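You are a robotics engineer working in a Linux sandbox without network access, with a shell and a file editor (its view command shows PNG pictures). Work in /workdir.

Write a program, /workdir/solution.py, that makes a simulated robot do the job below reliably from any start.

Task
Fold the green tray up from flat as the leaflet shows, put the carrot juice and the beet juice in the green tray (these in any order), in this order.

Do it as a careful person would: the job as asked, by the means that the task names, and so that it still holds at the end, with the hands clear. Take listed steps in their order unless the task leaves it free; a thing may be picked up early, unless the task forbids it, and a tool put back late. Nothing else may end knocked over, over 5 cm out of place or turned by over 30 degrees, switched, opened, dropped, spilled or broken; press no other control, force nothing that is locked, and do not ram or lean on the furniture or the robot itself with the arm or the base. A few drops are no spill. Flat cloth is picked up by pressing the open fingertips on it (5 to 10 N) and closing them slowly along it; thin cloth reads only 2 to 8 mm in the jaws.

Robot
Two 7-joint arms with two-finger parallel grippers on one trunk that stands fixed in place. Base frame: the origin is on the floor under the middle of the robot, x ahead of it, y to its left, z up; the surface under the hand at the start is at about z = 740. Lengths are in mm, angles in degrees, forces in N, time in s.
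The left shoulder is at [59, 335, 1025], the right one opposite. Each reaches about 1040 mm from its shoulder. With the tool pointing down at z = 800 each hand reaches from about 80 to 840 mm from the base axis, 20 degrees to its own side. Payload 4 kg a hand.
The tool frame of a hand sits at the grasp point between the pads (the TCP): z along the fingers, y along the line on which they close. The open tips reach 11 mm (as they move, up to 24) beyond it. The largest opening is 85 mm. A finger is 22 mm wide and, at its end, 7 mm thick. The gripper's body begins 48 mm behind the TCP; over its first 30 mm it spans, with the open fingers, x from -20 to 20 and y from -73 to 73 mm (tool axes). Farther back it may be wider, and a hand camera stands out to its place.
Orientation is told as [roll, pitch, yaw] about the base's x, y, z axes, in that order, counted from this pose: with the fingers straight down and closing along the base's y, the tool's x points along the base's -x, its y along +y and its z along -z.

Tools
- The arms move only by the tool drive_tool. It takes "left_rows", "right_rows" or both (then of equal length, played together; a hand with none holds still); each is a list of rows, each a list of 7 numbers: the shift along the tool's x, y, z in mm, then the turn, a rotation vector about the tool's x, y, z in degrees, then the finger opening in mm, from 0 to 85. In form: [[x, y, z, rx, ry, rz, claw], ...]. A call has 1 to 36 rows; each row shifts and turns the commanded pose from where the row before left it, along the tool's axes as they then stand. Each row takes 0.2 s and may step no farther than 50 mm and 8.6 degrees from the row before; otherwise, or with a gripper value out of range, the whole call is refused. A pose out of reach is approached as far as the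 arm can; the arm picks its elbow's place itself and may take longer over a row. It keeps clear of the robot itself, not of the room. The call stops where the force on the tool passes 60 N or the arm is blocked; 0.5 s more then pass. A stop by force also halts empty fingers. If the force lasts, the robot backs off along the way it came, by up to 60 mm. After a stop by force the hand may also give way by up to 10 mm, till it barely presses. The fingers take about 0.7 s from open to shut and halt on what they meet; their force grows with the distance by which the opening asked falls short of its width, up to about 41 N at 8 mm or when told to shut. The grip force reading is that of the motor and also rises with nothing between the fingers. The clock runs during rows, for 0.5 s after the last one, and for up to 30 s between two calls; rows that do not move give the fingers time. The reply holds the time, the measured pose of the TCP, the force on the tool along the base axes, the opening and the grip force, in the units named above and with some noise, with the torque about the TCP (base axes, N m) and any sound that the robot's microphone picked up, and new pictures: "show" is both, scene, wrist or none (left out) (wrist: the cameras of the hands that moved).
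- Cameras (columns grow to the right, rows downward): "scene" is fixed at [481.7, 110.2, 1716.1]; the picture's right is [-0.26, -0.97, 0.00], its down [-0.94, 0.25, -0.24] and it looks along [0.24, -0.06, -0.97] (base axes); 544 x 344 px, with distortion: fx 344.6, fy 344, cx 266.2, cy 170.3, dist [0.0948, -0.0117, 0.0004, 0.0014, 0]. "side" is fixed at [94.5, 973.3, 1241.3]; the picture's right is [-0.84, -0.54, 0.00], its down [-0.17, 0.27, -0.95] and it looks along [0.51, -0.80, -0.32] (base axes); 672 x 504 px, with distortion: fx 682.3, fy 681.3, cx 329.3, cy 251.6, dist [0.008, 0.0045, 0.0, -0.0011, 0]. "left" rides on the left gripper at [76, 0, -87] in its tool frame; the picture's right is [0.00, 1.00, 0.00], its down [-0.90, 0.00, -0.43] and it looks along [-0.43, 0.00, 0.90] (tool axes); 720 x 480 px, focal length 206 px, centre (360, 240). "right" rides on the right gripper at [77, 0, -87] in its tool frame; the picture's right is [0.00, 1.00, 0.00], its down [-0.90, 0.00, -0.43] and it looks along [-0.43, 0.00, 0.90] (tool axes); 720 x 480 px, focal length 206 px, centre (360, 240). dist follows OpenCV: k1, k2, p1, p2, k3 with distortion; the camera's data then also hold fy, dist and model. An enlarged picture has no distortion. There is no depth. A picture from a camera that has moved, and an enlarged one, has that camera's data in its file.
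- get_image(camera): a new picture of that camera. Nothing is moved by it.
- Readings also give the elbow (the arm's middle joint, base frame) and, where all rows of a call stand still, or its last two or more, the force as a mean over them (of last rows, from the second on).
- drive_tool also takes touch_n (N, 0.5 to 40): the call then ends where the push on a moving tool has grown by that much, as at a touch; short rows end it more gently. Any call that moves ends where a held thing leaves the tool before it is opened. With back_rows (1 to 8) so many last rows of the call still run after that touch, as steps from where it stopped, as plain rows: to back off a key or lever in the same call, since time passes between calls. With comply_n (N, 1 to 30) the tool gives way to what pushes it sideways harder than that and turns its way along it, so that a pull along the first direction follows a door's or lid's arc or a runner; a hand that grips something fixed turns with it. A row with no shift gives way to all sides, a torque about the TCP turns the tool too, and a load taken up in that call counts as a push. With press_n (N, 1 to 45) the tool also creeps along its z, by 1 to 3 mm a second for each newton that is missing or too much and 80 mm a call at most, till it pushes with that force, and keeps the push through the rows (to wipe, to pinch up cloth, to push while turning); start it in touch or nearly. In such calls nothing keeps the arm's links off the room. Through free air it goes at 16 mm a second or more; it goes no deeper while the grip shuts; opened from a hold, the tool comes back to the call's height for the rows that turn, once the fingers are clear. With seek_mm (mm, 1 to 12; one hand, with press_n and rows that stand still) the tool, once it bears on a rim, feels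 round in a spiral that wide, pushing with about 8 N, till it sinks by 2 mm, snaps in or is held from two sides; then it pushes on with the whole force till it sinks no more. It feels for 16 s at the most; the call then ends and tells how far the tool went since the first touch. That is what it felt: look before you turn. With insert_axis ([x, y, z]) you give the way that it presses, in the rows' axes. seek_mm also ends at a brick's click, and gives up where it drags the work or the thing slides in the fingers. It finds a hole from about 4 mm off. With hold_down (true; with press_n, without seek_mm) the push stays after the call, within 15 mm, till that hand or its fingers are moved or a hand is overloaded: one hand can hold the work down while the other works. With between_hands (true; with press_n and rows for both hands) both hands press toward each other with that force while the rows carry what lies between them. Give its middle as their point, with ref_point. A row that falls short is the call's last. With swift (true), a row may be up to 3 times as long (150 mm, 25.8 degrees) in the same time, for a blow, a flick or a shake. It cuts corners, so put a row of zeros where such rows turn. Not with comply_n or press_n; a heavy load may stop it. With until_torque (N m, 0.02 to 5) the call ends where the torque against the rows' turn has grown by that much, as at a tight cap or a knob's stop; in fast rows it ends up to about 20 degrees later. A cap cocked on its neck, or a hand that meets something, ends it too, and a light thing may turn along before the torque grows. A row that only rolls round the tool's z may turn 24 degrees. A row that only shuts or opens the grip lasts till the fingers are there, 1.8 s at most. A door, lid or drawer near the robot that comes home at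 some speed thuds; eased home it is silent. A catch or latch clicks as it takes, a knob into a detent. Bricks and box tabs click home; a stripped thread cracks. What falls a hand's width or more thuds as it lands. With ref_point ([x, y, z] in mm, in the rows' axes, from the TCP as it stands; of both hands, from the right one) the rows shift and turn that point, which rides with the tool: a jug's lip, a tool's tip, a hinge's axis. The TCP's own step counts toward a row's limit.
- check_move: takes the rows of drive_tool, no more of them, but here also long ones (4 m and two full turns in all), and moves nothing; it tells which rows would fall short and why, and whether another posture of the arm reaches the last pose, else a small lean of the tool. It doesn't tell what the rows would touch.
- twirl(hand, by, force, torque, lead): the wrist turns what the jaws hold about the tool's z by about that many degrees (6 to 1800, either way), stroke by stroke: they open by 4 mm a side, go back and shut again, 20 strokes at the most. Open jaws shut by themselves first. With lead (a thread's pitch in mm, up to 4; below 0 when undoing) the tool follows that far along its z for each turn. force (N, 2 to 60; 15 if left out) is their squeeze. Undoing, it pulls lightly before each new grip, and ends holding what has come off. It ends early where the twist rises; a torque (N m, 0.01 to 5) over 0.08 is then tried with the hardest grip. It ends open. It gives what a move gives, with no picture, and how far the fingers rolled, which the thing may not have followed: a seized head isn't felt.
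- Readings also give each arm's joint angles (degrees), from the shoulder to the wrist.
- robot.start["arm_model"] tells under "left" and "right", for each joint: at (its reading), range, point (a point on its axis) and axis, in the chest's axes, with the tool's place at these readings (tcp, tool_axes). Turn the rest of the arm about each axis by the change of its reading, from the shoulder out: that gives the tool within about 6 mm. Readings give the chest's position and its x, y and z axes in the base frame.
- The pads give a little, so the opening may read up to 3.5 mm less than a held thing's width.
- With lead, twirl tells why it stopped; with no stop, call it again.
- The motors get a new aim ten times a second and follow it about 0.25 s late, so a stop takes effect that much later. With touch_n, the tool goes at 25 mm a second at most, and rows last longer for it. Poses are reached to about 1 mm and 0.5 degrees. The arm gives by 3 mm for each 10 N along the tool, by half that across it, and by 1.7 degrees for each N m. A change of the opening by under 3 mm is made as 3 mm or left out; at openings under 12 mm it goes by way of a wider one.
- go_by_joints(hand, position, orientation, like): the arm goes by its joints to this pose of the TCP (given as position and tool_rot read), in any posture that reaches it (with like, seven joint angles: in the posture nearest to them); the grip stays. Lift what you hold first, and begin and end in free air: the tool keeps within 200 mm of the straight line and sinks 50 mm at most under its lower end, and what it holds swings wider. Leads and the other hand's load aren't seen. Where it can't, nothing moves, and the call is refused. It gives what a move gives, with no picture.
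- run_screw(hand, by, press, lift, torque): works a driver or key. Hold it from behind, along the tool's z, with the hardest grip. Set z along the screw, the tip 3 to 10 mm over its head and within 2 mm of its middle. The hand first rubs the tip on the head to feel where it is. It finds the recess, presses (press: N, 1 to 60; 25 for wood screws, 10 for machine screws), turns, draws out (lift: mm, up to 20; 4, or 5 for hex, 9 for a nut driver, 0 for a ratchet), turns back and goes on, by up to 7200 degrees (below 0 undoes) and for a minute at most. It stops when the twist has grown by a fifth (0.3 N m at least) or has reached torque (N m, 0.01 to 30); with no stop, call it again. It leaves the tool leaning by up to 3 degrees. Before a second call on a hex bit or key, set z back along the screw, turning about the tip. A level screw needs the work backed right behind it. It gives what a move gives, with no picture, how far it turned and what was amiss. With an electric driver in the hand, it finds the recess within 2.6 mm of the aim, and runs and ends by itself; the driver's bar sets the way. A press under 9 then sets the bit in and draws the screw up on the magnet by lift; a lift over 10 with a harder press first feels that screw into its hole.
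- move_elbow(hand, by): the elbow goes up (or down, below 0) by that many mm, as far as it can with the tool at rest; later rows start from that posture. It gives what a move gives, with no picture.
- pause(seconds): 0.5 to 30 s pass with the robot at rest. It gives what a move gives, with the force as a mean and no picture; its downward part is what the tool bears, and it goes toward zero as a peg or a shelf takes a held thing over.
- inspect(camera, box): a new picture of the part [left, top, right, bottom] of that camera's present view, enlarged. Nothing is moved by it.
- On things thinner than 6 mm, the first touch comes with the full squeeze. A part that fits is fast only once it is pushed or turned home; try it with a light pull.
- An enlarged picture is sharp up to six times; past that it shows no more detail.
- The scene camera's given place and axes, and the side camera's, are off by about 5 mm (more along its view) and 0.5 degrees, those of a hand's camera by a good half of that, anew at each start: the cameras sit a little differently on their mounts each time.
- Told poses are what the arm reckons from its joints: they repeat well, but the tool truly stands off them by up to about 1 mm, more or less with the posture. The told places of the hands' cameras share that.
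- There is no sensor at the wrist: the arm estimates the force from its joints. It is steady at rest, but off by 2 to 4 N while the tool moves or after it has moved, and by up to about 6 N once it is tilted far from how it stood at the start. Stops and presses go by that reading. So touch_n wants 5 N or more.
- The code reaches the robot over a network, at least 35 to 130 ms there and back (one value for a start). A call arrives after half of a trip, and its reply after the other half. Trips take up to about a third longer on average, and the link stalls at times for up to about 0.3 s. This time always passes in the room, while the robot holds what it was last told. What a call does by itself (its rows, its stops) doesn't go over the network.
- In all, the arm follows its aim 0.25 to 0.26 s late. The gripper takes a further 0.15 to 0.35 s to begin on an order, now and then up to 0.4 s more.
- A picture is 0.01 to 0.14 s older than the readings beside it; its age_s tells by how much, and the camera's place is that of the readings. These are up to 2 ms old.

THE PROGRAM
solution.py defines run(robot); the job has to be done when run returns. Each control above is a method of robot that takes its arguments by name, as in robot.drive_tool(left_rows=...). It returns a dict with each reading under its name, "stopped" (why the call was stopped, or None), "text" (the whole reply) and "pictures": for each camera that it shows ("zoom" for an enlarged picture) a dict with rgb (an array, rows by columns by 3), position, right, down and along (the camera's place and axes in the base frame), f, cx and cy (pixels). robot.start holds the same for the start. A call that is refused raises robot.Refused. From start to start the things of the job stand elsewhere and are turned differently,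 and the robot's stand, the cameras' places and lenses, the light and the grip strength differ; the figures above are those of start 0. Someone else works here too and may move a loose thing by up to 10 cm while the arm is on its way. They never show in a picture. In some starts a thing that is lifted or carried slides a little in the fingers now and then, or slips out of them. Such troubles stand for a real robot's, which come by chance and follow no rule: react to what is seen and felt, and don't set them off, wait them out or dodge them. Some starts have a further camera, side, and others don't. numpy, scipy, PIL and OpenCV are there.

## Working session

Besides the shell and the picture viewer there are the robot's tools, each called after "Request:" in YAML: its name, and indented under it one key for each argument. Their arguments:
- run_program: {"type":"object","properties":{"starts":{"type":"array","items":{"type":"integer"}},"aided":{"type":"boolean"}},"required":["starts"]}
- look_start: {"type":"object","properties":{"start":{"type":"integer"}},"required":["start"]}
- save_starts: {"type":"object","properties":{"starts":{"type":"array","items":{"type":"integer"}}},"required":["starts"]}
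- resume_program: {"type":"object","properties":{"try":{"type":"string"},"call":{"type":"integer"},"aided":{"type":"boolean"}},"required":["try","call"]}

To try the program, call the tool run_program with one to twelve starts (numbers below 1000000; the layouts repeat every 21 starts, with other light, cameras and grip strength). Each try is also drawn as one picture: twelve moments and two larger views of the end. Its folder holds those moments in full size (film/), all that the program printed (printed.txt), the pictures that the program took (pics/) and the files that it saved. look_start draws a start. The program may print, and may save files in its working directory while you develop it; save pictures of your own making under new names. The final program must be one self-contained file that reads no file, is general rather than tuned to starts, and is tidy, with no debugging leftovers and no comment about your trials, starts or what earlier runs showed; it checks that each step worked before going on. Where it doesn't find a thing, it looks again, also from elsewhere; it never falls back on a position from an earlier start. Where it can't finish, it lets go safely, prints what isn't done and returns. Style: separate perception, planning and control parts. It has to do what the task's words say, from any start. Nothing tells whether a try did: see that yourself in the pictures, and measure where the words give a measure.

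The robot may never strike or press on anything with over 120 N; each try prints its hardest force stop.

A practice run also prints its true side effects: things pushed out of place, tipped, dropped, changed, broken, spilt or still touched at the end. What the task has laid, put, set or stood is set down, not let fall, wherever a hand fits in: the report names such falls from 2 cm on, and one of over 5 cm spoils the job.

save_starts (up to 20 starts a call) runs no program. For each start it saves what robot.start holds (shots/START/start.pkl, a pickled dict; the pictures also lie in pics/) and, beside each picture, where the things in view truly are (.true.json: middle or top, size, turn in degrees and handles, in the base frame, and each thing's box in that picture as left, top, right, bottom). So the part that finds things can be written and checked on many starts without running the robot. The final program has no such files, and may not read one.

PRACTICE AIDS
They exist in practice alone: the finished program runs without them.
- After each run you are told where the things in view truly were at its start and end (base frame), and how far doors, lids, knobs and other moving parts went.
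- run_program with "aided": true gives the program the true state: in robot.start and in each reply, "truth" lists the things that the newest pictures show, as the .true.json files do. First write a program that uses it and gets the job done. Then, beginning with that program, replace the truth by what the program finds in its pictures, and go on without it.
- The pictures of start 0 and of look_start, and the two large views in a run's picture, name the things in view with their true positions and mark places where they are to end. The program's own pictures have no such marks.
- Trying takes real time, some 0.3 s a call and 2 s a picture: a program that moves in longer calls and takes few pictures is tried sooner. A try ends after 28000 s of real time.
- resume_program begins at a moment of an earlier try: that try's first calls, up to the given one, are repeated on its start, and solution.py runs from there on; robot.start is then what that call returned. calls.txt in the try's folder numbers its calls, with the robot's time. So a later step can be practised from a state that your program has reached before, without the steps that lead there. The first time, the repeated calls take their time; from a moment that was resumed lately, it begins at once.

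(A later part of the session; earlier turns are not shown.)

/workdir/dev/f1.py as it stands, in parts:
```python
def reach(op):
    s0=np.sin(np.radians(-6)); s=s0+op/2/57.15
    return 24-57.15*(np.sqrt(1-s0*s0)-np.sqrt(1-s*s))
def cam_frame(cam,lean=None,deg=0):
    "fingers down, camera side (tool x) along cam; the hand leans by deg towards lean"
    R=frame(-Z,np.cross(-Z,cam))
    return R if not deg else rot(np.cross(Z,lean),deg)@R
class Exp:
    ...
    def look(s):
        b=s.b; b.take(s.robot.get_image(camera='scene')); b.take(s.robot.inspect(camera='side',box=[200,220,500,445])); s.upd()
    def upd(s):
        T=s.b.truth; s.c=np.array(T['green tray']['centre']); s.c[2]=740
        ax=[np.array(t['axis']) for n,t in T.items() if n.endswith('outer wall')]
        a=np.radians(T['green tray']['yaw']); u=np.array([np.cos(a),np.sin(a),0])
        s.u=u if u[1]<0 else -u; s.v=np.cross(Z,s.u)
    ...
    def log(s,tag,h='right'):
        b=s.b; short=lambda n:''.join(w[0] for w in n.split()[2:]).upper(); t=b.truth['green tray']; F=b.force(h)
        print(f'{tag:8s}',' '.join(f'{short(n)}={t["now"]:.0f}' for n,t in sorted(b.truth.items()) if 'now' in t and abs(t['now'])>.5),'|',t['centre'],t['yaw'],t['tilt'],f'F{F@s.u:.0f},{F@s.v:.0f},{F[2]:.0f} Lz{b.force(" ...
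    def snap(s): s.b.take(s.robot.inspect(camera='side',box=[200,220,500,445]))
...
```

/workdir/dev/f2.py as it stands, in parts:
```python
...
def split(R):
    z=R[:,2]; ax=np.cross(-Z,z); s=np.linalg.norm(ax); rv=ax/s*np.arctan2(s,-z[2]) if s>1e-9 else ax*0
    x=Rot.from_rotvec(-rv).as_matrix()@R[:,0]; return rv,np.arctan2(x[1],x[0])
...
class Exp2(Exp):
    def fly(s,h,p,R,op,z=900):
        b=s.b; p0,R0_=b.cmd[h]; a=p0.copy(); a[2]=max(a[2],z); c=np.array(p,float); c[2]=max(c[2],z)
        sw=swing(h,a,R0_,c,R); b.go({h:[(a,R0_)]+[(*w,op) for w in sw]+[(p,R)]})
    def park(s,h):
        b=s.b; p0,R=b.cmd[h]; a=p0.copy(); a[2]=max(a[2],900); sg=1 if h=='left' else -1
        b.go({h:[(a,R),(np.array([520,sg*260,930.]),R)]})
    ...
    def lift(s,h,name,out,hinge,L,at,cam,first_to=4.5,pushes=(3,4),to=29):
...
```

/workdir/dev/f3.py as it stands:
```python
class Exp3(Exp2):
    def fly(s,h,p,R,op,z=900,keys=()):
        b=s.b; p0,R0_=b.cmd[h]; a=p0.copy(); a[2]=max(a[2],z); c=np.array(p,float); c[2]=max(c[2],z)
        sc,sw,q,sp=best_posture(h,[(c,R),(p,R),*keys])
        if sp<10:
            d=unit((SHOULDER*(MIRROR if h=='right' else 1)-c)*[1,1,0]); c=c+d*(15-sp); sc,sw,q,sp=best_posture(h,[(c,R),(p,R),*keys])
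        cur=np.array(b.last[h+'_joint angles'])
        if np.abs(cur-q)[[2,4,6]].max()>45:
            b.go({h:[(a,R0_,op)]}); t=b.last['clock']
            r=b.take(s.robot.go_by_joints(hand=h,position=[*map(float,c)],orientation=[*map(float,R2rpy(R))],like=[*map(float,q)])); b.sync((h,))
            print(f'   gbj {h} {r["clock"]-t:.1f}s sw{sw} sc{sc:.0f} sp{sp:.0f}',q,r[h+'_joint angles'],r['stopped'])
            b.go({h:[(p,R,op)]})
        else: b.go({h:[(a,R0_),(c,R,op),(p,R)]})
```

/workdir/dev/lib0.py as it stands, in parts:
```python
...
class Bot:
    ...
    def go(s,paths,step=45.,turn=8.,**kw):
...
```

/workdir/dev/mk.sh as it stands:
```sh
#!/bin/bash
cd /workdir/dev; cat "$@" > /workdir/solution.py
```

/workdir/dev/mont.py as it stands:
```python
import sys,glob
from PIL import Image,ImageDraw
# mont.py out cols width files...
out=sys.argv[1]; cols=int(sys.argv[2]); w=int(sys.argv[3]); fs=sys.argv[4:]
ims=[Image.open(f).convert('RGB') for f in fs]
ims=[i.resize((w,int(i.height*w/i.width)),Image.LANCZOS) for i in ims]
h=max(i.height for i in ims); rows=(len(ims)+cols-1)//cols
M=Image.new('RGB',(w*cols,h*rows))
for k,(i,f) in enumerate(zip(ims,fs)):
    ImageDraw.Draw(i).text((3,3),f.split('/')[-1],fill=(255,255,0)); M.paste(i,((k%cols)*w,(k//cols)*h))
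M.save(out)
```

Request:
run_program:
  starts: [8]
  aided: true

```text
start 8: the program ran to its end; ended at 109 s after 58 calls; force stops 0; side effects: gift is still touched; picture: runs/018_start8/film.png
truly, at the start (base frame, mm): green tray middle [658.0, 7.0, 741.0], turned -85.0 degrees; carrot juice middle [866.0, 142.0, 806.0], turned 97.0 degrees; green tray inside top [662.0, 7.0, 742.0], turned -85.0 degrees; beet juice middle [817.0, -51.0, 806.0], turned 156.0 degrees; juicing bowl middle [640.0, -279.0, 776.0], turned 0.0 degrees; green tray right front ear middle [588.0, -113.0, 741.0], turned to -0.0 degrees (shut 90.0, open 0.0); green tray right inner wall middle [673.0, -166.0, 741.0], turned to -0.0 degrees (shut 90.0, open 0.0); green tray right wall top middle [671.0, -138.0, 741.0], turned to -0.0 degrees (shut 90.0, open 0.0); wiper cage middle [575.0, -413.0, 765.0], turned -90.0 degrees; green tray right outer wall middle [668.0, -110.0, 741.0], turned to 0.0 degrees (shut 90.0, open 0.0); green tray left inner wall middle [643.0, 179.0, 741.0], turned to -0.0 degrees (shut 90.0, open 0.0); green tray left front ear middle [568.0, 112.0, 741.0], turned to -0.0 degrees (shut 90.0, open 0.0); green tray front wall middle [576.0, 0.0, 741.0], turned to -0.0 degrees (shut 90.0, open 0.0); green tray left wall top middle [646.0, 151.0, 741.0], turned to -0.0 degrees (shut 90.0, open 0.0); green tray left outer wall middle [648.0, 123.0, 741.0], turned to 0.0 degrees (shut 90.0, open 0.0); cone strainer middle [706.0, -412.0, 768.0], turned -90.0 degrees
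truly, at the end (base frame, mm): green tray middle [562.0, 21.0, 741.0], turned -89.0 degrees; carrot juice middle [866.0, 142.0, 806.0], turned 97.0 degrees; green tray inside top [566.0, 21.0, 742.0], turned -89.0 degrees; beet juice middle [817.0, -51.0, 806.0], turned 156.0 degrees; green tray left outer wall middle [559.0, 138.0, 741.0], turned to 0.0 degrees (shut 90.0, open 0.0); green tray back wall middle [628.0, 23.0, 765.0], turned to 67.1 degrees (shut 90.0, open 0.0); green tray front wall middle [497.0, 20.0, 766.0], turned to 70.7 degrees (shut 90.0, open 0.0); green tray right back ear middle [607.0, -72.0, 773.0], turned to 75.5 degrees (shut 90.0, open 0.0); green tray left back ear middle [625.0, 136.0, 763.0], turned to -1.4 degrees (shut 90.0, open 0.0); green tray left front ear middle [493.0, 133.0, 763.0], turned to -6.5 degrees (shut 90.0, open 0.0); green tray left wall top middle [558.0, 167.0, 741.0], turned to 0.0 degrees (shut 90.0, open 0.0); green tray right outer wall middle [564.0, -96.0, 741.0], turned to -0.0 degrees (shut 90.0, open 0.0); green tray right front ear middle [522.0, -76.0, 772.0], turned to 71.0 degrees (shut 90.0, open 0.0); green tray right wall top middle [565.0, -124.0, 741.0], turned to 0.1 degrees (shut 90.0, open 0.0); green tray left inner wall middle [558.0, 195.0, 741.0], turned to -0.0 degrees (shut 90.0, open 0.0); green tray right inner wall middle [565.0, -152.0, 741.0], turned to 0.0 degrees (shut 90.0, open 0.0)
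truly, parts that move: green tray right front ear turns from 90 (shut) to 0 (open) degrees: -0 at the start, -16.8 to 139.9 on the way, 71 at the end; green tray right inner wall turns from 90 (shut) to 0 (open) degrees: -0 at the start, -0 to -0 on the way, 0 at the end; green tray right wall top turns from 90 (shut) to 0 (open) degrees: -0 at the start, -0 to 0.1 on the way, 0.1 at the end; green tray right outer wall turns from 90 (shut) to 0 (open) degrees: 0 at the start, 0 to 0 on the way, -0 at the end; green tray left inner wall turns from 90 (shut) to 0 (open) degrees: -0 at the start, -0 to -0 on the way, -0 at the end; green tray left front ear turns from 90 (shut) to 0 (open) degrees: -0 at the start, -16.8 to 0.1 on the way, -6.5 at the end; green tray front wall turns from 90 (shut) to 0 (open) degrees: -0 at the start, -0 to 147.2 on the way, 70.7 at the end; green tray left wall top turns from 90 (shut) to 0 (open) degrees: -0 at the start, -0 to -0 on the way, 0 at the end
slid      | [560.0, 21.0, 741.0] -88.0 0 F0,-1,0 Lz-1 Rz0
   j left [-17.9, 67.7, -51.4, 89.4, 22.7, 30.3, 153.7] pred 159
hold      | [560.0, 21.0, 741.0] -88.0 0 F-0,-1,1 Lz22 Rz1
   j right [18.6, 51.7, -37.4, 94.1, 39.8, 48.2, 108.9] pred 122
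arc      FW=28 | [564.0, 21.0, 741.0] -88.0 0 F-1,-6,-1 Lz20 Rz-1
90       FW=91 | [564.0, 21.0, 741.0] -88.0 0 F-2,-4,2 Lz20 Rz2
over     FW=147 LFE=-17 RFE=-17 | [564.0, 21.0, 741.0] -88.0 0 F2,-8,10 Lz20 Rz10
free     FW=75 LFE=-6 RFE=-6 | [564.0, 21.0, 741.0] -88.0 0 F-2,1,-1 Lz20 Rz-1
   j left [-18.7, 65.2, -50.8, 97.6, 24.2, 24.4, 150.3] pred 153
hold     FW=74 LFE=-6 RFE=-6 | [563.0, 21.0, 741.0] -88.0 0 F-1,-1,-1 Lz24 Rz-1
   j right [21.3, 76.8, -36.6, 27.0, 36.0, 81.4, 144.6] pred 149
arc      BW=28 FW=74 LFE=-6 RFE=-6 | [562.0, 21.0, 741.0] -88.0 0 F-0,4,-1 Lz23 Rz-1
90       BW=90 FW=74 LFE=-6 RFE=-6 | [562.0, 21.0, 741.0] -88.0 0 F-1,1,0 Lz24 Rz0
over     BW=144 FW=74 LBE=-11 LFE=-6 RBE=-11 RFE=-6 | [562.0, 21.0, 741.0] -88.0 0 F-1,4,7 Lz24 Rz7
free     BW=73 FW=74 LBE=-2 LFE=-6 RBE=-2 RFE=-6 | [562.0, 21.0, 741.0] -88.0 0 F-1,-0,-1 Lz23 Rz-1
   gbj left 4.7s sw20 sc30 sp198 [ -2.5  40.5 -30.3  87.2  -5.5  46.8  71.7] [-3.1, 41.4, -30.7, 86.6, -4.7, 46.8, 71.9] None
   j left [-2.1, 54.4, -28.8, 91.6, -1.9, 30.4, 75.2] pred -87
hold     BW=73 FW=74 LBE=-2 LFE=-6 RBE=-2 RFE=-6 | [562.0, 21.0, 741.0] -88.0 0 F-2,-1,1 Lz20 Rz1
ear45    BW=73 FW=91 LBE=-2 LFE=-6 RBE=-2 RFE=36 | [562.0, 21.0, 741.0] -88.0 0 F-0,-2,3 Lz21 Rz3
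ear90    BW=73 FW=90 LBE=-2 LFE=-6 RBE=-2 RFE=102 | [562.0, 21.0, 741.0] -88.0 0 F0,-1,1 Lz21 Rz1
ear140   BW=73 FW=74 LBE=-2 LFE=-6 RBE=-2 RFE=140 | [562.0, 21.0, 741.0] -88.0 0 F-1,-0,1 Lz21 Rz1
earfree  BW=73 FW=71 LBE=-2 LFE=-6 RBE=-2 RFE=71 | [562.0, 21.0, 741.0] -88.0 0 F-1,-1,-0 Lz20 Rz-0
ear45    BW=90 FW=71 LBE=-1 LFE=-6 RBE=32 RFE=71 | [562.0, 21.0, 741.0] -88.0 0 F-0,0,1 Lz21 Rz1
ear90    BW=92 FW=71 LBE=-1 LFE=-6 RBE=96 RFE=71 | [562.0, 21.0, 741.0] -89.0 0 F5,2,2 Lz21 Rz2
ear140   BW=67 FW=71 LBE=-1 LFE=-6 RBE=142 RFE=71 | [562.0, 21.0, 741.0] -89.0 0 F-1,0,1 Lz20 Rz1
earfree  BW=67 FW=71 LBE=-1 LFE=-6 RBE=76 RFE=71 | [562.0, 21.0, 741.0] -89.0 0 F-1,-1,-0 Lz21 Rz-0
end      BW=67 FW=71 LBE=-1 LFE=-6 RBE=76 RFE=71 | [562.0, 21.0, 741.0] -89.0 0 F-2,-1,-0 Lz21 Rz-0
```

```bash
cd /workdir; tail -4 runs/018_start8/calls.txt; cat >> dev/f3.py <<'E'
    def snd(s):
        for l in s.b.last['text'].split('\n'):
            if any(w in l for w in('click','sound','thud','crack','heard')): print('   SOUND',l[:200])
    def end(s,h,su,cam1,cam2,lift=True):
        b=s.b; nm='right' if su>0 else 'left'; out=su*s.u
        if lift:
            W,arc=s.lift(h,nm+' outer wall',out,90.5,106.5,0*out,cam1,pushes=(2.5,3),to=20)
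            arc=lambda a:W(104*np.cos(np.radians(a)),106*np.sin(np.radians(a))-max(0,a-20)/4)
            b.go({h:[arc(a) for a in range(22,50,3)]},step=7); s.log('49',h)
            b.go({h:[arc(a) for a in range(54,91,6)]},step=12); s.log('90',h); s.snap()
            b.go({h:[arc(a) for a in range(80,39,-10)]+[W(100,65),W(100,110)]},step=20); s.log('free',h)
        s.upd(); out=su*s.u; R=cam_frame(cam2)
        G=lambda u_in,z,op:(s.c+out*(u_in+op/2)+(z+reach(op))*Z,R,op)   # inner face of inner finger at u_in
        s.fly(h,G(195,110,36)[0],R,36); b.go({h:[G(195,60,36)]})
        b.go({h:[G(98.5+106*np.cos(np.radians(a)),106*np.sin(np.radians(a))-17,36) for a in range(45,91,9)]},step=17); s.log('up',h)
        for lo,hi in((15,45),(60,90)):
            b.go({h:[G(95-34*np.sin(np.radians(a)),55+34*np.cos(np.radians(a)),36) for a in range(lo,hi+1,15)]},step=10); s.log(f'top{hi}',h)
        s.snap()
        b.go({h:[G(59,46,36),G(57,38,36),G(57,32,36)]},step=9); s.log('d30',h); s.snd(); s.snap()
        for u_in,z in((63,25),(69,21),(75,18),(80,17),(83,17),(86,17),(89,17)):
            op=92-u_in; b.go({h:[G(u_in,z,op)]*3}); s.log(f'op{op}',h); print('      ',b.last[h+'_opening'],b.last[h+'_grasp_force']); s.snd()
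        s.snap()
        b.go({h:[G(74,17,28)]*4+[G(74,80,28)]}); s.log('free',h); s.snd()
E
cat > dev/s3.py <<'E'
def run(robot):
    e=Exp3(robot); b=e.b
    e.end('right',1,-e.u,-e.v); e.park('right'); e.look(); e.log('end')
E
dev/mk.sh lib0.py f1.py kin.py f2.py f3.py s3.py
```

```text
55 107.4 s drive_tool
56 109.0 s drive_tool
57 109.1 s get_image
58 109.2 s inspect
```

Request:
resume_program:
  try: "018_start8"
  call: 56
  aided: true

```text
start 8: the program crashed; ended at 182 s after 37 calls; force stops 0; side effects: gift is still touched; picture: runs/019_start8/film.png
truly, at the start (base frame, mm): green tray middle [658.0, 7.0, 741.0], turned -85.0 degrees; carrot juice middle [866.0, 142.0, 806.0], turned 97.0 degrees; green tray inside top [662.0, 7.0, 742.0], turned -85.0 degrees; beet juice middle [817.0, -51.0, 806.0], turned 156.0 degrees; juicing bowl middle [640.0, -279.0, 776.0], turned 0.0 degrees; green tray right front ear middle [588.0, -113.0, 741.0], turned to -0.0 degrees (shut 90.0, open 0.0); green tray right inner wall middle [673.0, -166.0, 741.0], turned to -0.0 degrees (shut 90.0, open 0.0); green tray right wall top middle [671.0, -138.0, 741.0], turned to -0.0 degrees (shut 90.0, open 0.0); wiper cage middle [575.0, -413.0, 765.0], turned -90.0 degrees; green tray right outer wall middle [668.0, -110.0, 741.0], turned to 0.0 degrees (shut 90.0, open 0.0); green tray left inner wall middle [643.0, 179.0, 741.0], turned to -0.0 degrees (shut 90.0, open 0.0); green tray left front ear middle [568.0, 112.0, 741.0], turned to -0.0 degrees (shut 90.0, open 0.0); green tray front wall middle [576.0, 0.0, 741.0], turned to -0.0 degrees (shut 90.0, open 0.0); green tray left wall top middle [646.0, 151.0, 741.0], turned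 to -0.0 degrees (shut 90.0, open 0.0); green tray left outer wall middle [648.0, 123.0, 741.0], turned to 0.0 degrees (shut 90.0, open 0.0); cone strainer middle [706.0, -412.0, 768.0], turned -90.0 degrees
truly, at the end (base frame, mm): green tray middle [562.0, 21.0, 741.0], turned -89.0 degrees; carrot juice middle [866.0, 142.0, 806.0], turned 97.0 degrees; green tray inside top [566.0, 21.0, 742.0], turned -89.0 degrees; beet juice middle [817.0, -51.0, 806.0], turned 156.0 degrees; green tray right inner wall middle [565.0, -152.0, 742.0], turned to 0.9 degrees (shut 90.0, open 0.0); green tray right wall top middle [565.0, -124.0, 741.0], turned to 0.8 degrees (shut 90.0, open 0.0); green tray left outer wall middle [560.0, 138.0, 741.0], turned to 0.0 degrees (shut 90.0, open 0.0); green tray back wall middle [628.0, 22.0, 765.0], turned to 67.1 degrees (shut 90.0, open 0.0); green tray front wall middle [497.0, 20.0, 766.0], turned to 70.7 degrees (shut 90.0, open 0.0); green tray left back ear middle [626.0, 135.0, 763.0], turned to -1.4 degrees (shut 90.0, open 0.0); green tray left front ear middle [493.0, 133.0, 763.0], turned to -6.5 degrees (shut 90.0, open 0.0); green tray right outer wall middle [564.0, -96.0, 741.0], turned to -0.0 degrees (shut 90.0, open 0.0); green tray left wall top middle [559.0, 166.0, 741.0], turned to -0.0 degrees (shut 90.0, open 0.0); juicing bowl middle [640.0, -279.0, 776.0], turned 0.0 degrees; green tray right front ear middle [522.0, -76.0, 772.0], turned to 71.0 degrees (shut 90.0, open 0.0); green tray right back ear middle [608.0, -72.0, 773.0], turned to 75.5 degrees (shut 90.0, open 0.0)
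truly, parts that move: green tray right front ear turns from 90 (shut) to 0 (open) degrees: -0 at the start, -16.8 to 139.9 on the way, 71 at the end; green tray right inner wall turns from 90 (shut) to 0 (open) degrees: -0 at the start, -0 to 10.9 on the way, 0.9 at the end; green tray right wall top turns from 90 (shut) to 0 (open) degrees: -0 at the start, -0 to 11.4 on the way, 0.8 at the end; green tray right outer wall turns from 90 (shut) to 0 (open) degrees: 0 at the start, 0 to 10.5 on the way, -0 at the end; green tray left inner wall turns from 90 (shut) to 0 (open) degrees: -0 at the start, -0 to -0 on the way, -0 at the end; green tray left front ear turns from 90 (shut) to 0 (open) degrees: -0 at the start, -16.8 to 0.1 on the way, -6.5 at the end; green tray front wall turns from 90 (shut) to 0 (open) degrees: -0 at the start, -0 to 147.2 on the way, 70.7 at the end; green tray left wall top turns from 90 (shut) to 0 (open) degrees: -0 at the start, -0 to -0 on the way, -0 at the end
   gbj right 4.8s sw20 sc30 sp179 [ -1.9  39.6 -30.4  82.6  21.1  63.5  58.8] [-1.8, 40.1, -29.6, 82.2, 20.9, 63.1, 59.4] None
   j right [0.7, 50.6, -24.9, 88.3, 26.1, 47.3, 55.8] pred 59
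arc      BW=67 FW=71 LBE=-1 LFE=-6 RBE=76 RFE=71 RIW=10 ROW=10 RWT=11 | [562.0, 21.0, 741.0] -89.0 0 F1,-0,-0 Lz20 Rz-0
arc      BW=67 FW=71 LBE=-1 LFE=-6 RBE=76 RFE=71 RIW=11 ROW=10 RWT=11 | [562.0, 21.0, 741.0] -89.0 0 F0,1,-0 Lz20 Rz-0
arc      BW=67 FW=71 LBE=-1 LFE=-6 RBE=76 RFE=71 RIW=11 ROW=10 RWT=11 | [562.0, 21.0, 741.0] -89.0 0 F1,-0,0 Lz20 Rz0
arc      BW=67 FW=71 LBE=-1 LFE=-6 RBE=76 RFE=71 RIW=10 ROW=10 RWT=11 | [562.0, 21.0, 741.0] -89.0 0 F1,-1,-0 Lz20 Rz-0
arc      BW=67 FW=71 LBE=-1 LFE=-6 RBE=76 RFE=71 RIW=11 ROW=10 RWT=11 | [562.0, 21.0, 741.0] -89.0 0 F2,-1,0 Lz20 Rz0
arc      BW=67 FW=71 LBE=-1 LFE=-6 RBE=76 RFE=71 RIW=10 ROW=10 RWT=11 | [562.0, 21.0, 741.0] -89.0 0 F3,-0,-1 Lz20 Rz-1
arc      BW=67 FW=71 LBE=-1 LFE=-6 RBE=76 RFE=71 RIW=11 ROW=9 RWT=11 | [562.0, 21.0, 741.0] -89.0 0 F1,-0,1 Lz20 Rz1
Traceback (most recent call last):
  File "solution.py", line 269, in run
    e.end('right',1,-e.u,-e.v); e.park('right'); e.look(); e.log('end')
    ~~~~~^^^^^^^^^^^^^^^^^^^^^
  File "solution.py", line 250, in end
    W,arc=s.lift(h,nm+' outer wall',out,90.5,106.5,0*out,cam1,pushes=(2.5,3),to=20)
          ~~~~~~^^^^^^^^^^^^^^^^^^^^^^^^^^^^^^^^^^^^^^^^^^^^^^^^^^^^^^^^^^^^^^^^^^^
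  File "solution.py", line 213, in lift
    raise RuntimeError('no lift')
RuntimeError: no lift
```

```bash
cd /workdir; python - <<'E'
s=open('dev/f3.py').read()
s=s.replace("""            arc=lambda a:W(104*np.cos(np.radians(a)),106*np.sin(np.radians(a))-max(0,a-20)/4)
            b.go({h:[arc(a) for a in range(22,50,3)]},step=7); s.log('49',h)
            b.go({h:[arc(a) for a in range(54,91,6)]},step=12); s.log('90',h); s.snap()
            b.go({h:[arc(a) for a in range(80,39,-10)]+[W(100,65),W(100,110)]},step=20); s.log('free',h)
""","""            b.go({h:[W(90,42),W(82,48),W(72,52)]},step=4); s.log('72',h); s.snap()
            b.go({h:[W(55,50),W(35,46)]},step=7); s.log('35',h)
            b.go({h:[W(15,44),W(1,44)]},step=7); s.log('1',h); s.snap()
            b.go({h:[W(50,50),W(100,55),W(100,110)]},step=20); s.log('free',h); s.snap()
""")
open('dev/f3.py','w').write(s)
s=open('dev/f2.py').read()
s=s.replace("to*.55","to*.4")
open('dev/f2.py','w').write(s)
E
dev/mk.sh lib0.py f1.py kin.py f2.py f3.py s3.py
```

```text
(no output)
```

Request:
resume_program:
  try: "018_start8"
  call: 56
  aided: true

```text
start 8: the program ran to its end; ended at 167 s after 41 calls; force stops 0; side effects: gift is still touched; picture: runs/020_start8/film.png
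truly, at the start (base frame, mm): green tray middle [658.0, 7.0, 741.0], turned -85.0 degrees; carrot juice middle [866.0, 142.0, 806.0], turned 97.0 degrees; green tray inside top [662.0, 7.0, 742.0], turned -85.0 degrees; beet juice middle [817.0, -51.0, 806.0], turned 156.0 degrees; juicing bowl middle [640.0, -279.0, 776.0], turned 0.0 degrees; green tray right front ear middle [588.0, -113.0, 741.0], turned to -0.0 degrees (shut 90.0, open 0.0); green tray right inner wall middle [673.0, -166.0, 741.0], turned to -0.0 degrees (shut 90.0, open 0.0); green tray right wall top middle [671.0, -138.0, 741.0], turned to -0.0 degrees (shut 90.0, open 0.0); wiper cage middle [575.0, -413.0, 765.0], turned -90.0 degrees; green tray right outer wall middle [668.0, -110.0, 741.0], turned to 0.0 degrees (shut 90.0, open 0.0); green tray left inner wall middle [643.0, 179.0, 741.0], turned to -0.0 degrees (shut 90.0, open 0.0); green tray left front ear middle [568.0, 112.0, 741.0], turned to -0.0 degrees (shut 90.0, open 0.0); green tray front wall middle [576.0, 0.0, 741.0], turned to -0.0 degrees (shut 90.0, open 0.0); green tray left wall top middle [646.0, 151.0, 741.0], turned to -0.0 degrees (shut 90.0, open 0.0); green tray left outer wall middle [648.0, 123.0, 741.0], turned to 0.0 degrees (shut 90.0, open 0.0); cone strainer middle [706.0, -412.0, 768.0], turned -90.0 degrees
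truly, at the end (base frame, mm): green tray middle [562.0, 21.0, 741.0], turned -89.0 degrees; carrot juice middle [866.0, 142.0, 806.0], turned 97.0 degrees; green tray inside top [566.0, 21.0, 742.0], turned -89.0 degrees; beet juice middle [817.0, -51.0, 806.0], turned 156.0 degrees; green tray left outer wall middle [560.0, 138.0, 741.0], turned to 0.0 degrees (shut 90.0, open 0.0); green tray back wall middle [628.0, 22.0, 765.0], turned to 66.5 degrees (shut 90.0, open 0.0); green tray front wall middle [498.0, 20.0, 766.0], turned to 70.9 degrees (shut 90.0, open 0.0); green tray left back ear middle [626.0, 135.0, 763.0], turned to -1.4 degrees (shut 90.0, open 0.0); green tray left front ear middle [493.0, 132.0, 763.0], turned to -6.5 degrees (shut 90.0, open 0.0); green tray left wall top middle [559.0, 166.0, 741.0], turned to -0.0 degrees (shut 90.0, open 0.0); green tray left inner wall middle [558.0, 194.0, 741.0], turned to -0.0 degrees (shut 90.0, open 0.0); green tray right back ear middle [608.0, -73.0, 773.0], turned to 75.1 degrees (shut 90.0, open 0.0); green tray right front ear middle [522.0, -76.0, 772.0], turned to 71.0 degrees (shut 90.0, open 0.0); green tray right outer wall middle [564.0, -96.0, 741.0], turned to -0.0 degrees (shut 90.0, open 0.0); green tray right wall top middle [565.0, -123.0, 743.0], turned to 61.0 degrees (shut 90.0, open 0.0); green tray right inner wall middle [565.0, -136.0, 768.0], turned to 0.6 degrees (shut 90.0, open 0.0)
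truly, parts that move: green tray right front ear turns from 90 (shut) to 0 (open) degrees: -0 at the start, -0 to 83.1 on the way, 71 at the end; green tray right inner wall turns from 90 (shut) to 0 (open) degrees: -0 at the start, -0 to 14.3 on the way, 0.6 at the end; green tray right wall top turns from 90 (shut) to 0 (open) degrees: -0 at the start, -0 to 123.3 on the way, 61 at the end; green tray right outer wall turns from 90 (shut) to 0 (open) degrees: 0 at the start, 0 to 10.4 on the way, -0 at the end; green tray left inner wall turns from 90 (shut) to 0 (open) degrees: -0 at the start, -0 to -0 on the way, -0 at the end; green tray left front ear turns from 90 (shut) to 0 (open) degrees: -0 at the start, -6.5 to -0 on the way, -6.5 at the end; green tray front wall turns from 90 (shut) to 0 (open) degrees: -0 at the start, -0 to 70.9 on the way, 70.9 at the end; green tray left wall top turns from 90 (shut) to 0 (open) degrees: -0 at the start, -0 to -0 on the way, -0 at the end
   gbj right 4.8s sw20 sc30 sp179 [ -1.9  39.6 -30.4  82.6  21.1  63.5  58.8] [-1.8, 40.1, -29.6, 82.2, 20.9, 63.1, 59.4] None
   j right [0.7, 50.6, -24.9, 88.3, 26.1, 47.3, 55.8] pred 59
arc      BW=67 FW=71 LBE=-1 LFE=-6 RBE=76 RFE=71 RIW=10 ROW=10 RWT=11 | [562.0, 21.0, 741.0] -89.0 0 F1,-0,-0 Lz20 Rz-0
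72       BW=67 FW=71 LBE=-1 LFE=-6 RBE=76 RFE=71 RIW=14 ROW=4 RWT=52 | [562.0, 21.0, 741.0] -89.0 0 F-0,-1,2 Lz20 Rz2
35       BW=67 FW=71 LBE=-1 LFE=-6 RBE=76 RFE=71 RIW=11 ROW=7 RWT=97 | [562.0, 21.0, 741.0] -89.0 0 F0,0,1 Lz20 Rz1
1        BW=67 FW=71 LBE=-1 LFE=-6 RBE=80 RFE=83 RIW=8 ROW=1 RWT=123 | [562.0, 21.0, 741.0] -89.0 0 F-0,-1,1 Lz20 Rz1
free     BW=67 FW=71 LBE=-1 LFE=-6 RBE=76 RFE=71 RIW=1 RWT=61 | [562.0, 21.0, 741.0] -89.0 0 F-1,-1,-0 Lz20 Rz-0
   gbj right 5.0s sw30 sc29 sp179 [ -8.7  42.9 -43.8  82.6  30.9  66.8 141.3] [-8.7, 44.2, -43.8, 81.7, 31.7, 66.8, 141.5] None
up       BW=67 FW=71 LBE=-1 LFE=-6 RBE=76 RFE=71 RIW=1 RWT=61 | [562.0, 21.0, 741.0] -89.0 0 F-1,0,0 Lz20 Rz0
top45    BW=67 FW=71 LBE=-1 LFE=-6 RBE=76 RFE=71 RIW=1 RWT=61 | [562.0, 21.0, 741.0] -89.0 0 F-1,0,1 Lz20 Rz1
top90    BW=67 FW=71 LBE=-1 LFE=-6 RBE=76 RFE=71 RIW=1 RWT=61 | [562.0, 21.0, 741.0] -89.0 0 F-2,0,0 Lz20 Rz0
d30      BW=67 FW=71 LBE=-1 LFE=-6 RBE=76 RFE=71 RIW=1 RWT=61 | [562.0, 21.0, 741.0] -89.0 0 F-1,1,2 Lz20 Rz2
op29     BW=67 FW=71 LBE=-1 LFE=-6 RBE=76 RFE=71 RIW=1 RWT=61 | [562.0, 21.0, 741.0] -89.0 0 F-1,0,2 Lz20 Rz2
       28.8 0.0
op23     BW=67 FW=71 LBE=-1 LFE=-6 RBE=76 RFE=71 RIW=1 RWT=61 | [562.0, 21.0, 741.0] -89.0 0 F-2,-0,0 Lz20 Rz0
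       22.9 0.1
op17     BW=67 FW=71 LBE=-1 LFE=-6 RBE=76 RFE=71 RIW=1 RWT=61 | [562.0, 21.0, 741.0] -89.0 0 F-1,0,1 Lz20 Rz1
       16.7 0.0
op12     BW=67 FW=71 LBE=-1 LFE=-6 RBE=76 RFE=71 RIW=1 RWT=61 | [562.0, 21.0, 741.0] -89.0 0 F-2,-0,1 Lz20 Rz1
       12.1 0.0
op9      BW=67 FW=71 LBE=-1 LFE=-6 RBE=75 RFE=71 RIW=1 RWT=61 | [562.0, 21.0, 741.0] -89.0 0 F-2,-0,0 Lz20 Rz0
       7.9 0.0
op6      BW=67 FW=71 LBE=-1 LFE=-6 RBE=75 RFE=71 RIW=1 RWT=61 | [562.0, 21.0, 741.0] -89.0 0 F-2,1,0 Lz20 Rz0
       5.9 0.0
op3      BW=66 FW=71 LBE=-1 LFE=-6 RBE=75 RFE=71 RIW=1 RWT=61 | [562.0, 21.0, 741.0] -89.0 0 F-2,-0,1 Lz20 Rz1
       2.3 0.2
free     BW=66 FW=71 LBE=-1 LFE=-6 RBE=75 RFE=71 RIW=1 RWT=61 | [562.0, 21.0, 741.0] -89.0 0 F-3,-0,-1 Lz20 Rz-1
end      BW=66 FW=71 LBE=-1 LFE=-6 RBE=75 RFE=71 RIW=1 RWT=61 | [562.0, 21.0, 741.0] -89.0 0 F-1,0,1 Lz20 Rz1
```

```bash
cd /workdir; python - <<'E'
s=open('dev/f3.py').read()
a=s.index("            b.go({h:[W(90,42)"); e=s.index("        s.upd(); out=su*s.u; R=cam_frame(cam2)")
s=s[:a]+"""            arc=lambda a:W(103*np.cos(np.radians(a)),104*np.sin(np.radians(a)))
            b.go({h:[arc(a) for a in range(22,36,2)]},step=4); s.log('34',h)
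            b.go({h:[arc(a) for a in range(36,51,2)]},step=4); s.log('50',h); s.snap()
            b.go({h:[W(50,86),W(30,86)]},step=7); s.log('r30',h)
            b.go({h:[W(10,82),W(-3,82)]},step=7); s.log('r-3',h); s.snap()
            b.go({h:[W(50,70),W(90,65),W(100,110)]},step=20); s.log('free',h)
"""+s[e:]
s=s.replace("G(195,110,36)[0],R,36); b.go({h:[G(195,60,36)]})","G(185,110,36)[0],R,36); b.go({h:[G(185,68,36)]})")
s=s.replace("[G(98.5+106*np.cos(np.radians(a)),106*np.sin(np.radians(a))-17,36) for a in range(45,91,9)]","[G(160,75,36),G(130,82,36),G(97,84,36)]")
open('dev/f3.py','w').write(s)
E
dev/mk.sh lib0.py f1.py kin.py f2.py f3.py s3.py
```

```text
(no output)
```

Request:
resume_program:
  try: "018_start8"
  call: 56
  aided: true

```text
start 8: the program ran to its end; ended at 166 s after 41 calls; force stops 1, the hardest at 60 N; side effects: gift is still touched; picture: runs/021_start8/film.png
truly, at the start (base frame, mm): green tray middle [658.0, 7.0, 741.0], turned -85.0 degrees; carrot juice middle [866.0, 142.0, 806.0], turned 97.0 degrees; green tray inside top [662.0, 7.0, 742.0], turned -85.0 degrees; beet juice middle [817.0, -51.0, 806.0], turned 156.0 degrees; juicing bowl middle [640.0, -279.0, 776.0], turned 0.0 degrees; green tray right front ear middle [588.0, -113.0, 741.0], turned to -0.0 degrees (shut 90.0, open 0.0); green tray right inner wall middle [673.0, -166.0, 741.0], turned to -0.0 degrees (shut 90.0, open 0.0); green tray right wall top middle [671.0, -138.0, 741.0], turned to -0.0 degrees (shut 90.0, open 0.0); wiper cage middle [575.0, -413.0, 765.0], turned -90.0 degrees; green tray right outer wall middle [668.0, -110.0, 741.0], turned to 0.0 degrees (shut 90.0, open 0.0); green tray left inner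 wall middle [643.0, 179.0, 741.0], turned to -0.0 degrees (shut 90.0, open 0.0); green tray left front ear middle [568.0, 112.0, 741.0], turned to -0.0 degrees (shut 90.0, open 0.0); green tray front wall middle [576.0, 0.0, 741.0], turned to -0.0 degrees (shut 90.0, open 0.0); green tray left wall top middle [646.0, 151.0, 741.0], turned to -0.0 degrees (shut 90.0, open 0.0); green tray left outer wall middle [648.0, 123.0, 741.0], turned to 0.0 degrees (shut 90.0, open 0.0); cone strainer middle [706.0, -412.0, 768.0], turned -90.0 degrees
truly, at the end (base frame, mm): green tray middle [563.0, 25.0, 741.0], turned -89.0 degrees; carrot juice middle [866.0, 142.0, 806.0], turned 97.0 degrees; green tray inside top [567.0, 25.0, 742.0], turned -89.0 degrees; beet juice middle [817.0, -51.0, 806.0], turned 156.0 degrees; green tray right inner wall middle [565.0, -83.0, 805.0], turned to 62.6 degrees (shut 90.0, open 0.0); green tray back wall middle [628.0, 26.0, 766.0], turned to 70.9 degrees (shut 90.0, open 0.0); green tray front wall middle [499.0, 24.0, 766.0], turned to 71.2 degrees (shut 90.0, open 0.0); green tray left outer wall middle [561.0, 142.0, 741.0], turned to 0.8 degrees (shut 90.0, open 0.0); green tray left back ear middle [626.0, 139.0, 764.0], turned to -1.4 degrees (shut 90.0, open 0.0); green tray left front ear middle [495.0, 137.0, 763.0], turned to -6.5 degrees (shut 90.0, open 0.0); green tray right wall top middle [566.0, -99.0, 784.0], turned to 17.0 degrees (shut 90.0, open 0.0); green tray left wall top middle [561.0, 170.0, 742.0], turned to 0.0 degrees (shut 90.0, open 0.0); green tray right back ear middle [607.0, -69.0, 772.0], turned to 75.5 degrees (shut 90.0, open 0.0); green tray right front ear middle [523.0, -71.0, 772.0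], turned to 73.2 degrees (shut 90.0, open 0.0); green tray right outer wall middle [565.0, -82.0, 761.0], turned to 51.2 degrees (shut 90.0, open 0.0); green tray left inner wall middle [560.0, 198.0, 742.0], turned to -0.0 degrees (shut 90.0, open 0.0)
truly, parts that move: green tray right front ear turns from 90 (shut) to 0 (open) degrees: -0 at the start, -0 to 91.7 on the way, 73.2 at the end; green tray right inner wall turns from 90 (shut) to 0 (open) degrees: -0 at the start, -0 to 106.5 on the way, 62.6 at the end; green tray right wall top turns from 90 (shut) to 0 (open) degrees: -0 at the start, -0 to 44.1 on the way, 17 at the end; green tray right outer wall turns from 90 (shut) to 0 (open) degrees: 0 at the start, 0 to 91 on the way, 51.2 at the end; green tray left inner wall turns from 90 (shut) to 0 (open) degrees: -0 at the start, -0 to -0 on the way, -0 at the end; green tray left front ear turns from 90 (shut) to 0 (open) degrees: -0 at the start, -6.5 to -0 on the way, -6.5 at the end; green tray front wall turns from 90 (shut) to 0 (open) degrees: -0 at the start, -0 to 71.2 on the way, 71.2 at the end; green tray left wall top turns from 90 (shut) to 0 (open) degrees: -0 at the start, -0 to -0 on the way, 0 at the end
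 RWT=12 | [562.0, 21.0, 741.0] -89.0 0 F1,0,-0 Lz20 Rz-0
r30      BW=67 FW=68 LBE=-1 LFE=-6 RBE=78 RFE=79 RIW=8 ROW=66 RWT=9 | [562.0, 21.0, 741.0] -89.0 0 F-0,-0,-0 Lz20 Rz-0
r-3      BW=67 FW=68 LBE=-1 LFE=-6 RBE=89 RFE=89 RIW=5 ROW=89 RWT=6 | [562.0, 21.0, 741.0] -89.0 0 F-1,-2,1 Lz20 Rz1
free     BW=67 FW=68 LBE=-1 LFE=-6 RBE=76 RFE=71 RIW=1 ROW=42 RWT=1 | [562.0, 21.0, 741.0] -89.0 0 F-1,1,-1 Lz20 Rz-1
   gbj right 5.0s sw30 sc29 sp176 [ -7.3  43.2 -43.6  82.   30.8  67.  140.5] [-7.3, 44.5, -43.7, 80.8, 31.7, 67.4, 140.4] None
up       BW=67 FW=68 LBE=-1 LFE=-6 RBE=76 RFE=74 RIW=26 ROW=57 RWT=44 | [562.0, 21.0, 741.0] -89.0 0 F-1,0,2 Lz20 Rz2
top45    BW=67 FW=68 LBE=-1 LFE=-6 RBE=86 RFE=86 RIW=21 ROW=83 RWT=39 | [562.0, 21.0, 741.0] -89.0 0 F-1,1,2 Lz20 Rz2
top90    BW=67 FW=68 LBE=-1 LFE=-6 RBE=89 RFE=89 RIW=67 ROW=88 RWT=28 | [562.0, 21.0, 741.0] -89.0 0 F-0,0,5 Lz20 Rz5
d30      BW=68 FW=68 LBE=-1 LFE=-6 RBE=91 RFE=91 RIW=100 ROW=91 RWT=8 | [562.0, 21.0, 741.0] -89.0 0 F1,-7,24 Lz20 Rz24
op29     BW=68 FW=69 LBE=-1 LFE=-6 RBE=90 RFE=91 RIW=103 ROW=91 RWT=8 | [562.0, 21.0, 741.0] -89.0 0 F5,-10,35 Lz19 Rz35
       31.7 22.7
op23     BW=68 FW=69 LBE=-1 LFE=-6 RBE=91 RFE=91 RIW=103 ROW=91 RWT=8 | [562.0, 21.0, 741.0] -89.0 0 F4,-12,40 Lz19 Rz40
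       28.1 26.1
op17     BW=69 FW=69 LBE=-1 LFE=-6 RBE=91 RFE=91 RIW=104 ROW=91 RWT=6 | [562.0, 21.0, 741.0] -89.0 0 F2,-12,45 Lz19 Rz45
       27.2 36.4
op12     BW=69 FW=70 LBE=-1 LFE=-6 RBE=90 RFE=90 RIW=106 ROW=90 RWT=6 | [562.0, 21.0, 741.0] -89.0 0 F-2,-12,45 Lz19 Rz45
       28.1 36.9
op9      BW=69 FW=70 LBE=-1 LFE=-6 RBE=90 RFE=90 RIW=106 ROW=90 RWT=6 | [562.0, 21.0, 741.0] -89.0 0 F-4,-11,44 Lz19 Rz44
       27.5 35.4
op6      BW=70 FW=70 LBE=-1 LFE=-6 RBE=90 RFE=90 RIW=106 ROW=90 RWT=7 | [562.0, 21.0, 741.0] -89.0 0 F-6,-11,43 Lz19 Rz43
       27.2 35.0
op3      BW=70 FW=70 LBE=-1 LFE=-6 RBE=90 RFE=90 RIW=106 ROW=90 RWT=8 | [562.0, 21.0, 741.0] -89.0 0 F-7,-10,43 Lz19 Rz43
       27.2 33.2
  STOPPED stopped in row 6 (left hand): the force on the tool passed its limit at 60 N (the readings are from after the stop); the commanded pose is now the mea
free     BW=71 FW=71 LBE=-1 LFE=-6 RBE=92 RFE=92 RIW=103 ROW=91 RWT=11 | [564.0, 22.0, 741.0] -89.0 0 F2,-0,9 Lz1 Rz9
  STOPPED stopped in row 3 (right hand): the held thing left the tool; the commanded pose is now the measured one
end      BW=71 FW=71 LBE=-1 LFE=-6 LOW=1 RBE=76 RFE=73 RIW=63 ROW=51 RWT=17 | [563.0, 25.0, 741.0] -89.0 0 F-1,0,1 Lz-0 Rz1
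```

```bash
cd /workdir; head -7 runs/021_start8/printed.txt | cut -c1-160; ls runs/021_start8/pics/*zoom.png; python dev/mont.py m.png 3 520 $(ls runs/021_start8/pics/*zoom.png | tail -6)
```

```text
   gbj right 4.8s sw20 sc30 sp179 [ -1.9  39.6 -30.4  82.6  21.1  63.5  58.8] [-1.8, 40.1, -29.6, 82.2, 20.9, 63.1, 59.4] None
   j right [0.7, 50.6, -24.9, 88.3, 26.1, 47.3, 55.8] pred 59
arc      BW=67 FW=71 LBE=-1 LFE=-6 RBE=76 RFE=71 RIW=10 ROW=11 RWT=10 | [562.0, 21.0, 741.0] -89.0 0 F1,-1,-0 Lz20 Rz-0
34       BW=67 FW=71 LBE=-1 LFE=-6 RBE=76 RFE=71 RIW=12 ROW=23 RWT=13 | [562.0, 21.0, 741.0] -89.0 0 F-0,-0,0 Lz20 Rz0
50       BW=67 FW=71 LBE=-1 LFE=-6 RBE=76 RFE=71 RIW=11 ROW=40 RWT=12 | [562.0, 21.0, 741.0] -89.0 0 F1,0,-0 Lz20 Rz-0
r30      BW=67 FW=68 LBE=-1 LFE=-6 RBE=78 RFE=79 RIW=8 ROW=66 RWT=9 | [562.0, 21.0, 741.0] -89.0 0 F-0,-0,-0 Lz20 Rz-0
r-3      BW=67 FW=68 LBE=-1 LFE=-6 RBE=89 RFE=89 RIW=5 ROW=89 RWT=6 | [562.0, 21.0, 741.0] -89.0 0 F-1,-2,1 Lz20 Rz1
runs/021_start8/pics/077_zoom.png
runs/021_start8/pics/093_zoom.png
runs/021_start8/pics/096_zoom.png
runs/021_start8/pics/107_zoom.png
runs/021_start8/pics/109_zoom.png
runs/021_start8/pics/118_zoom.png
runs/021_start8/pics/123_zoom.png
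```

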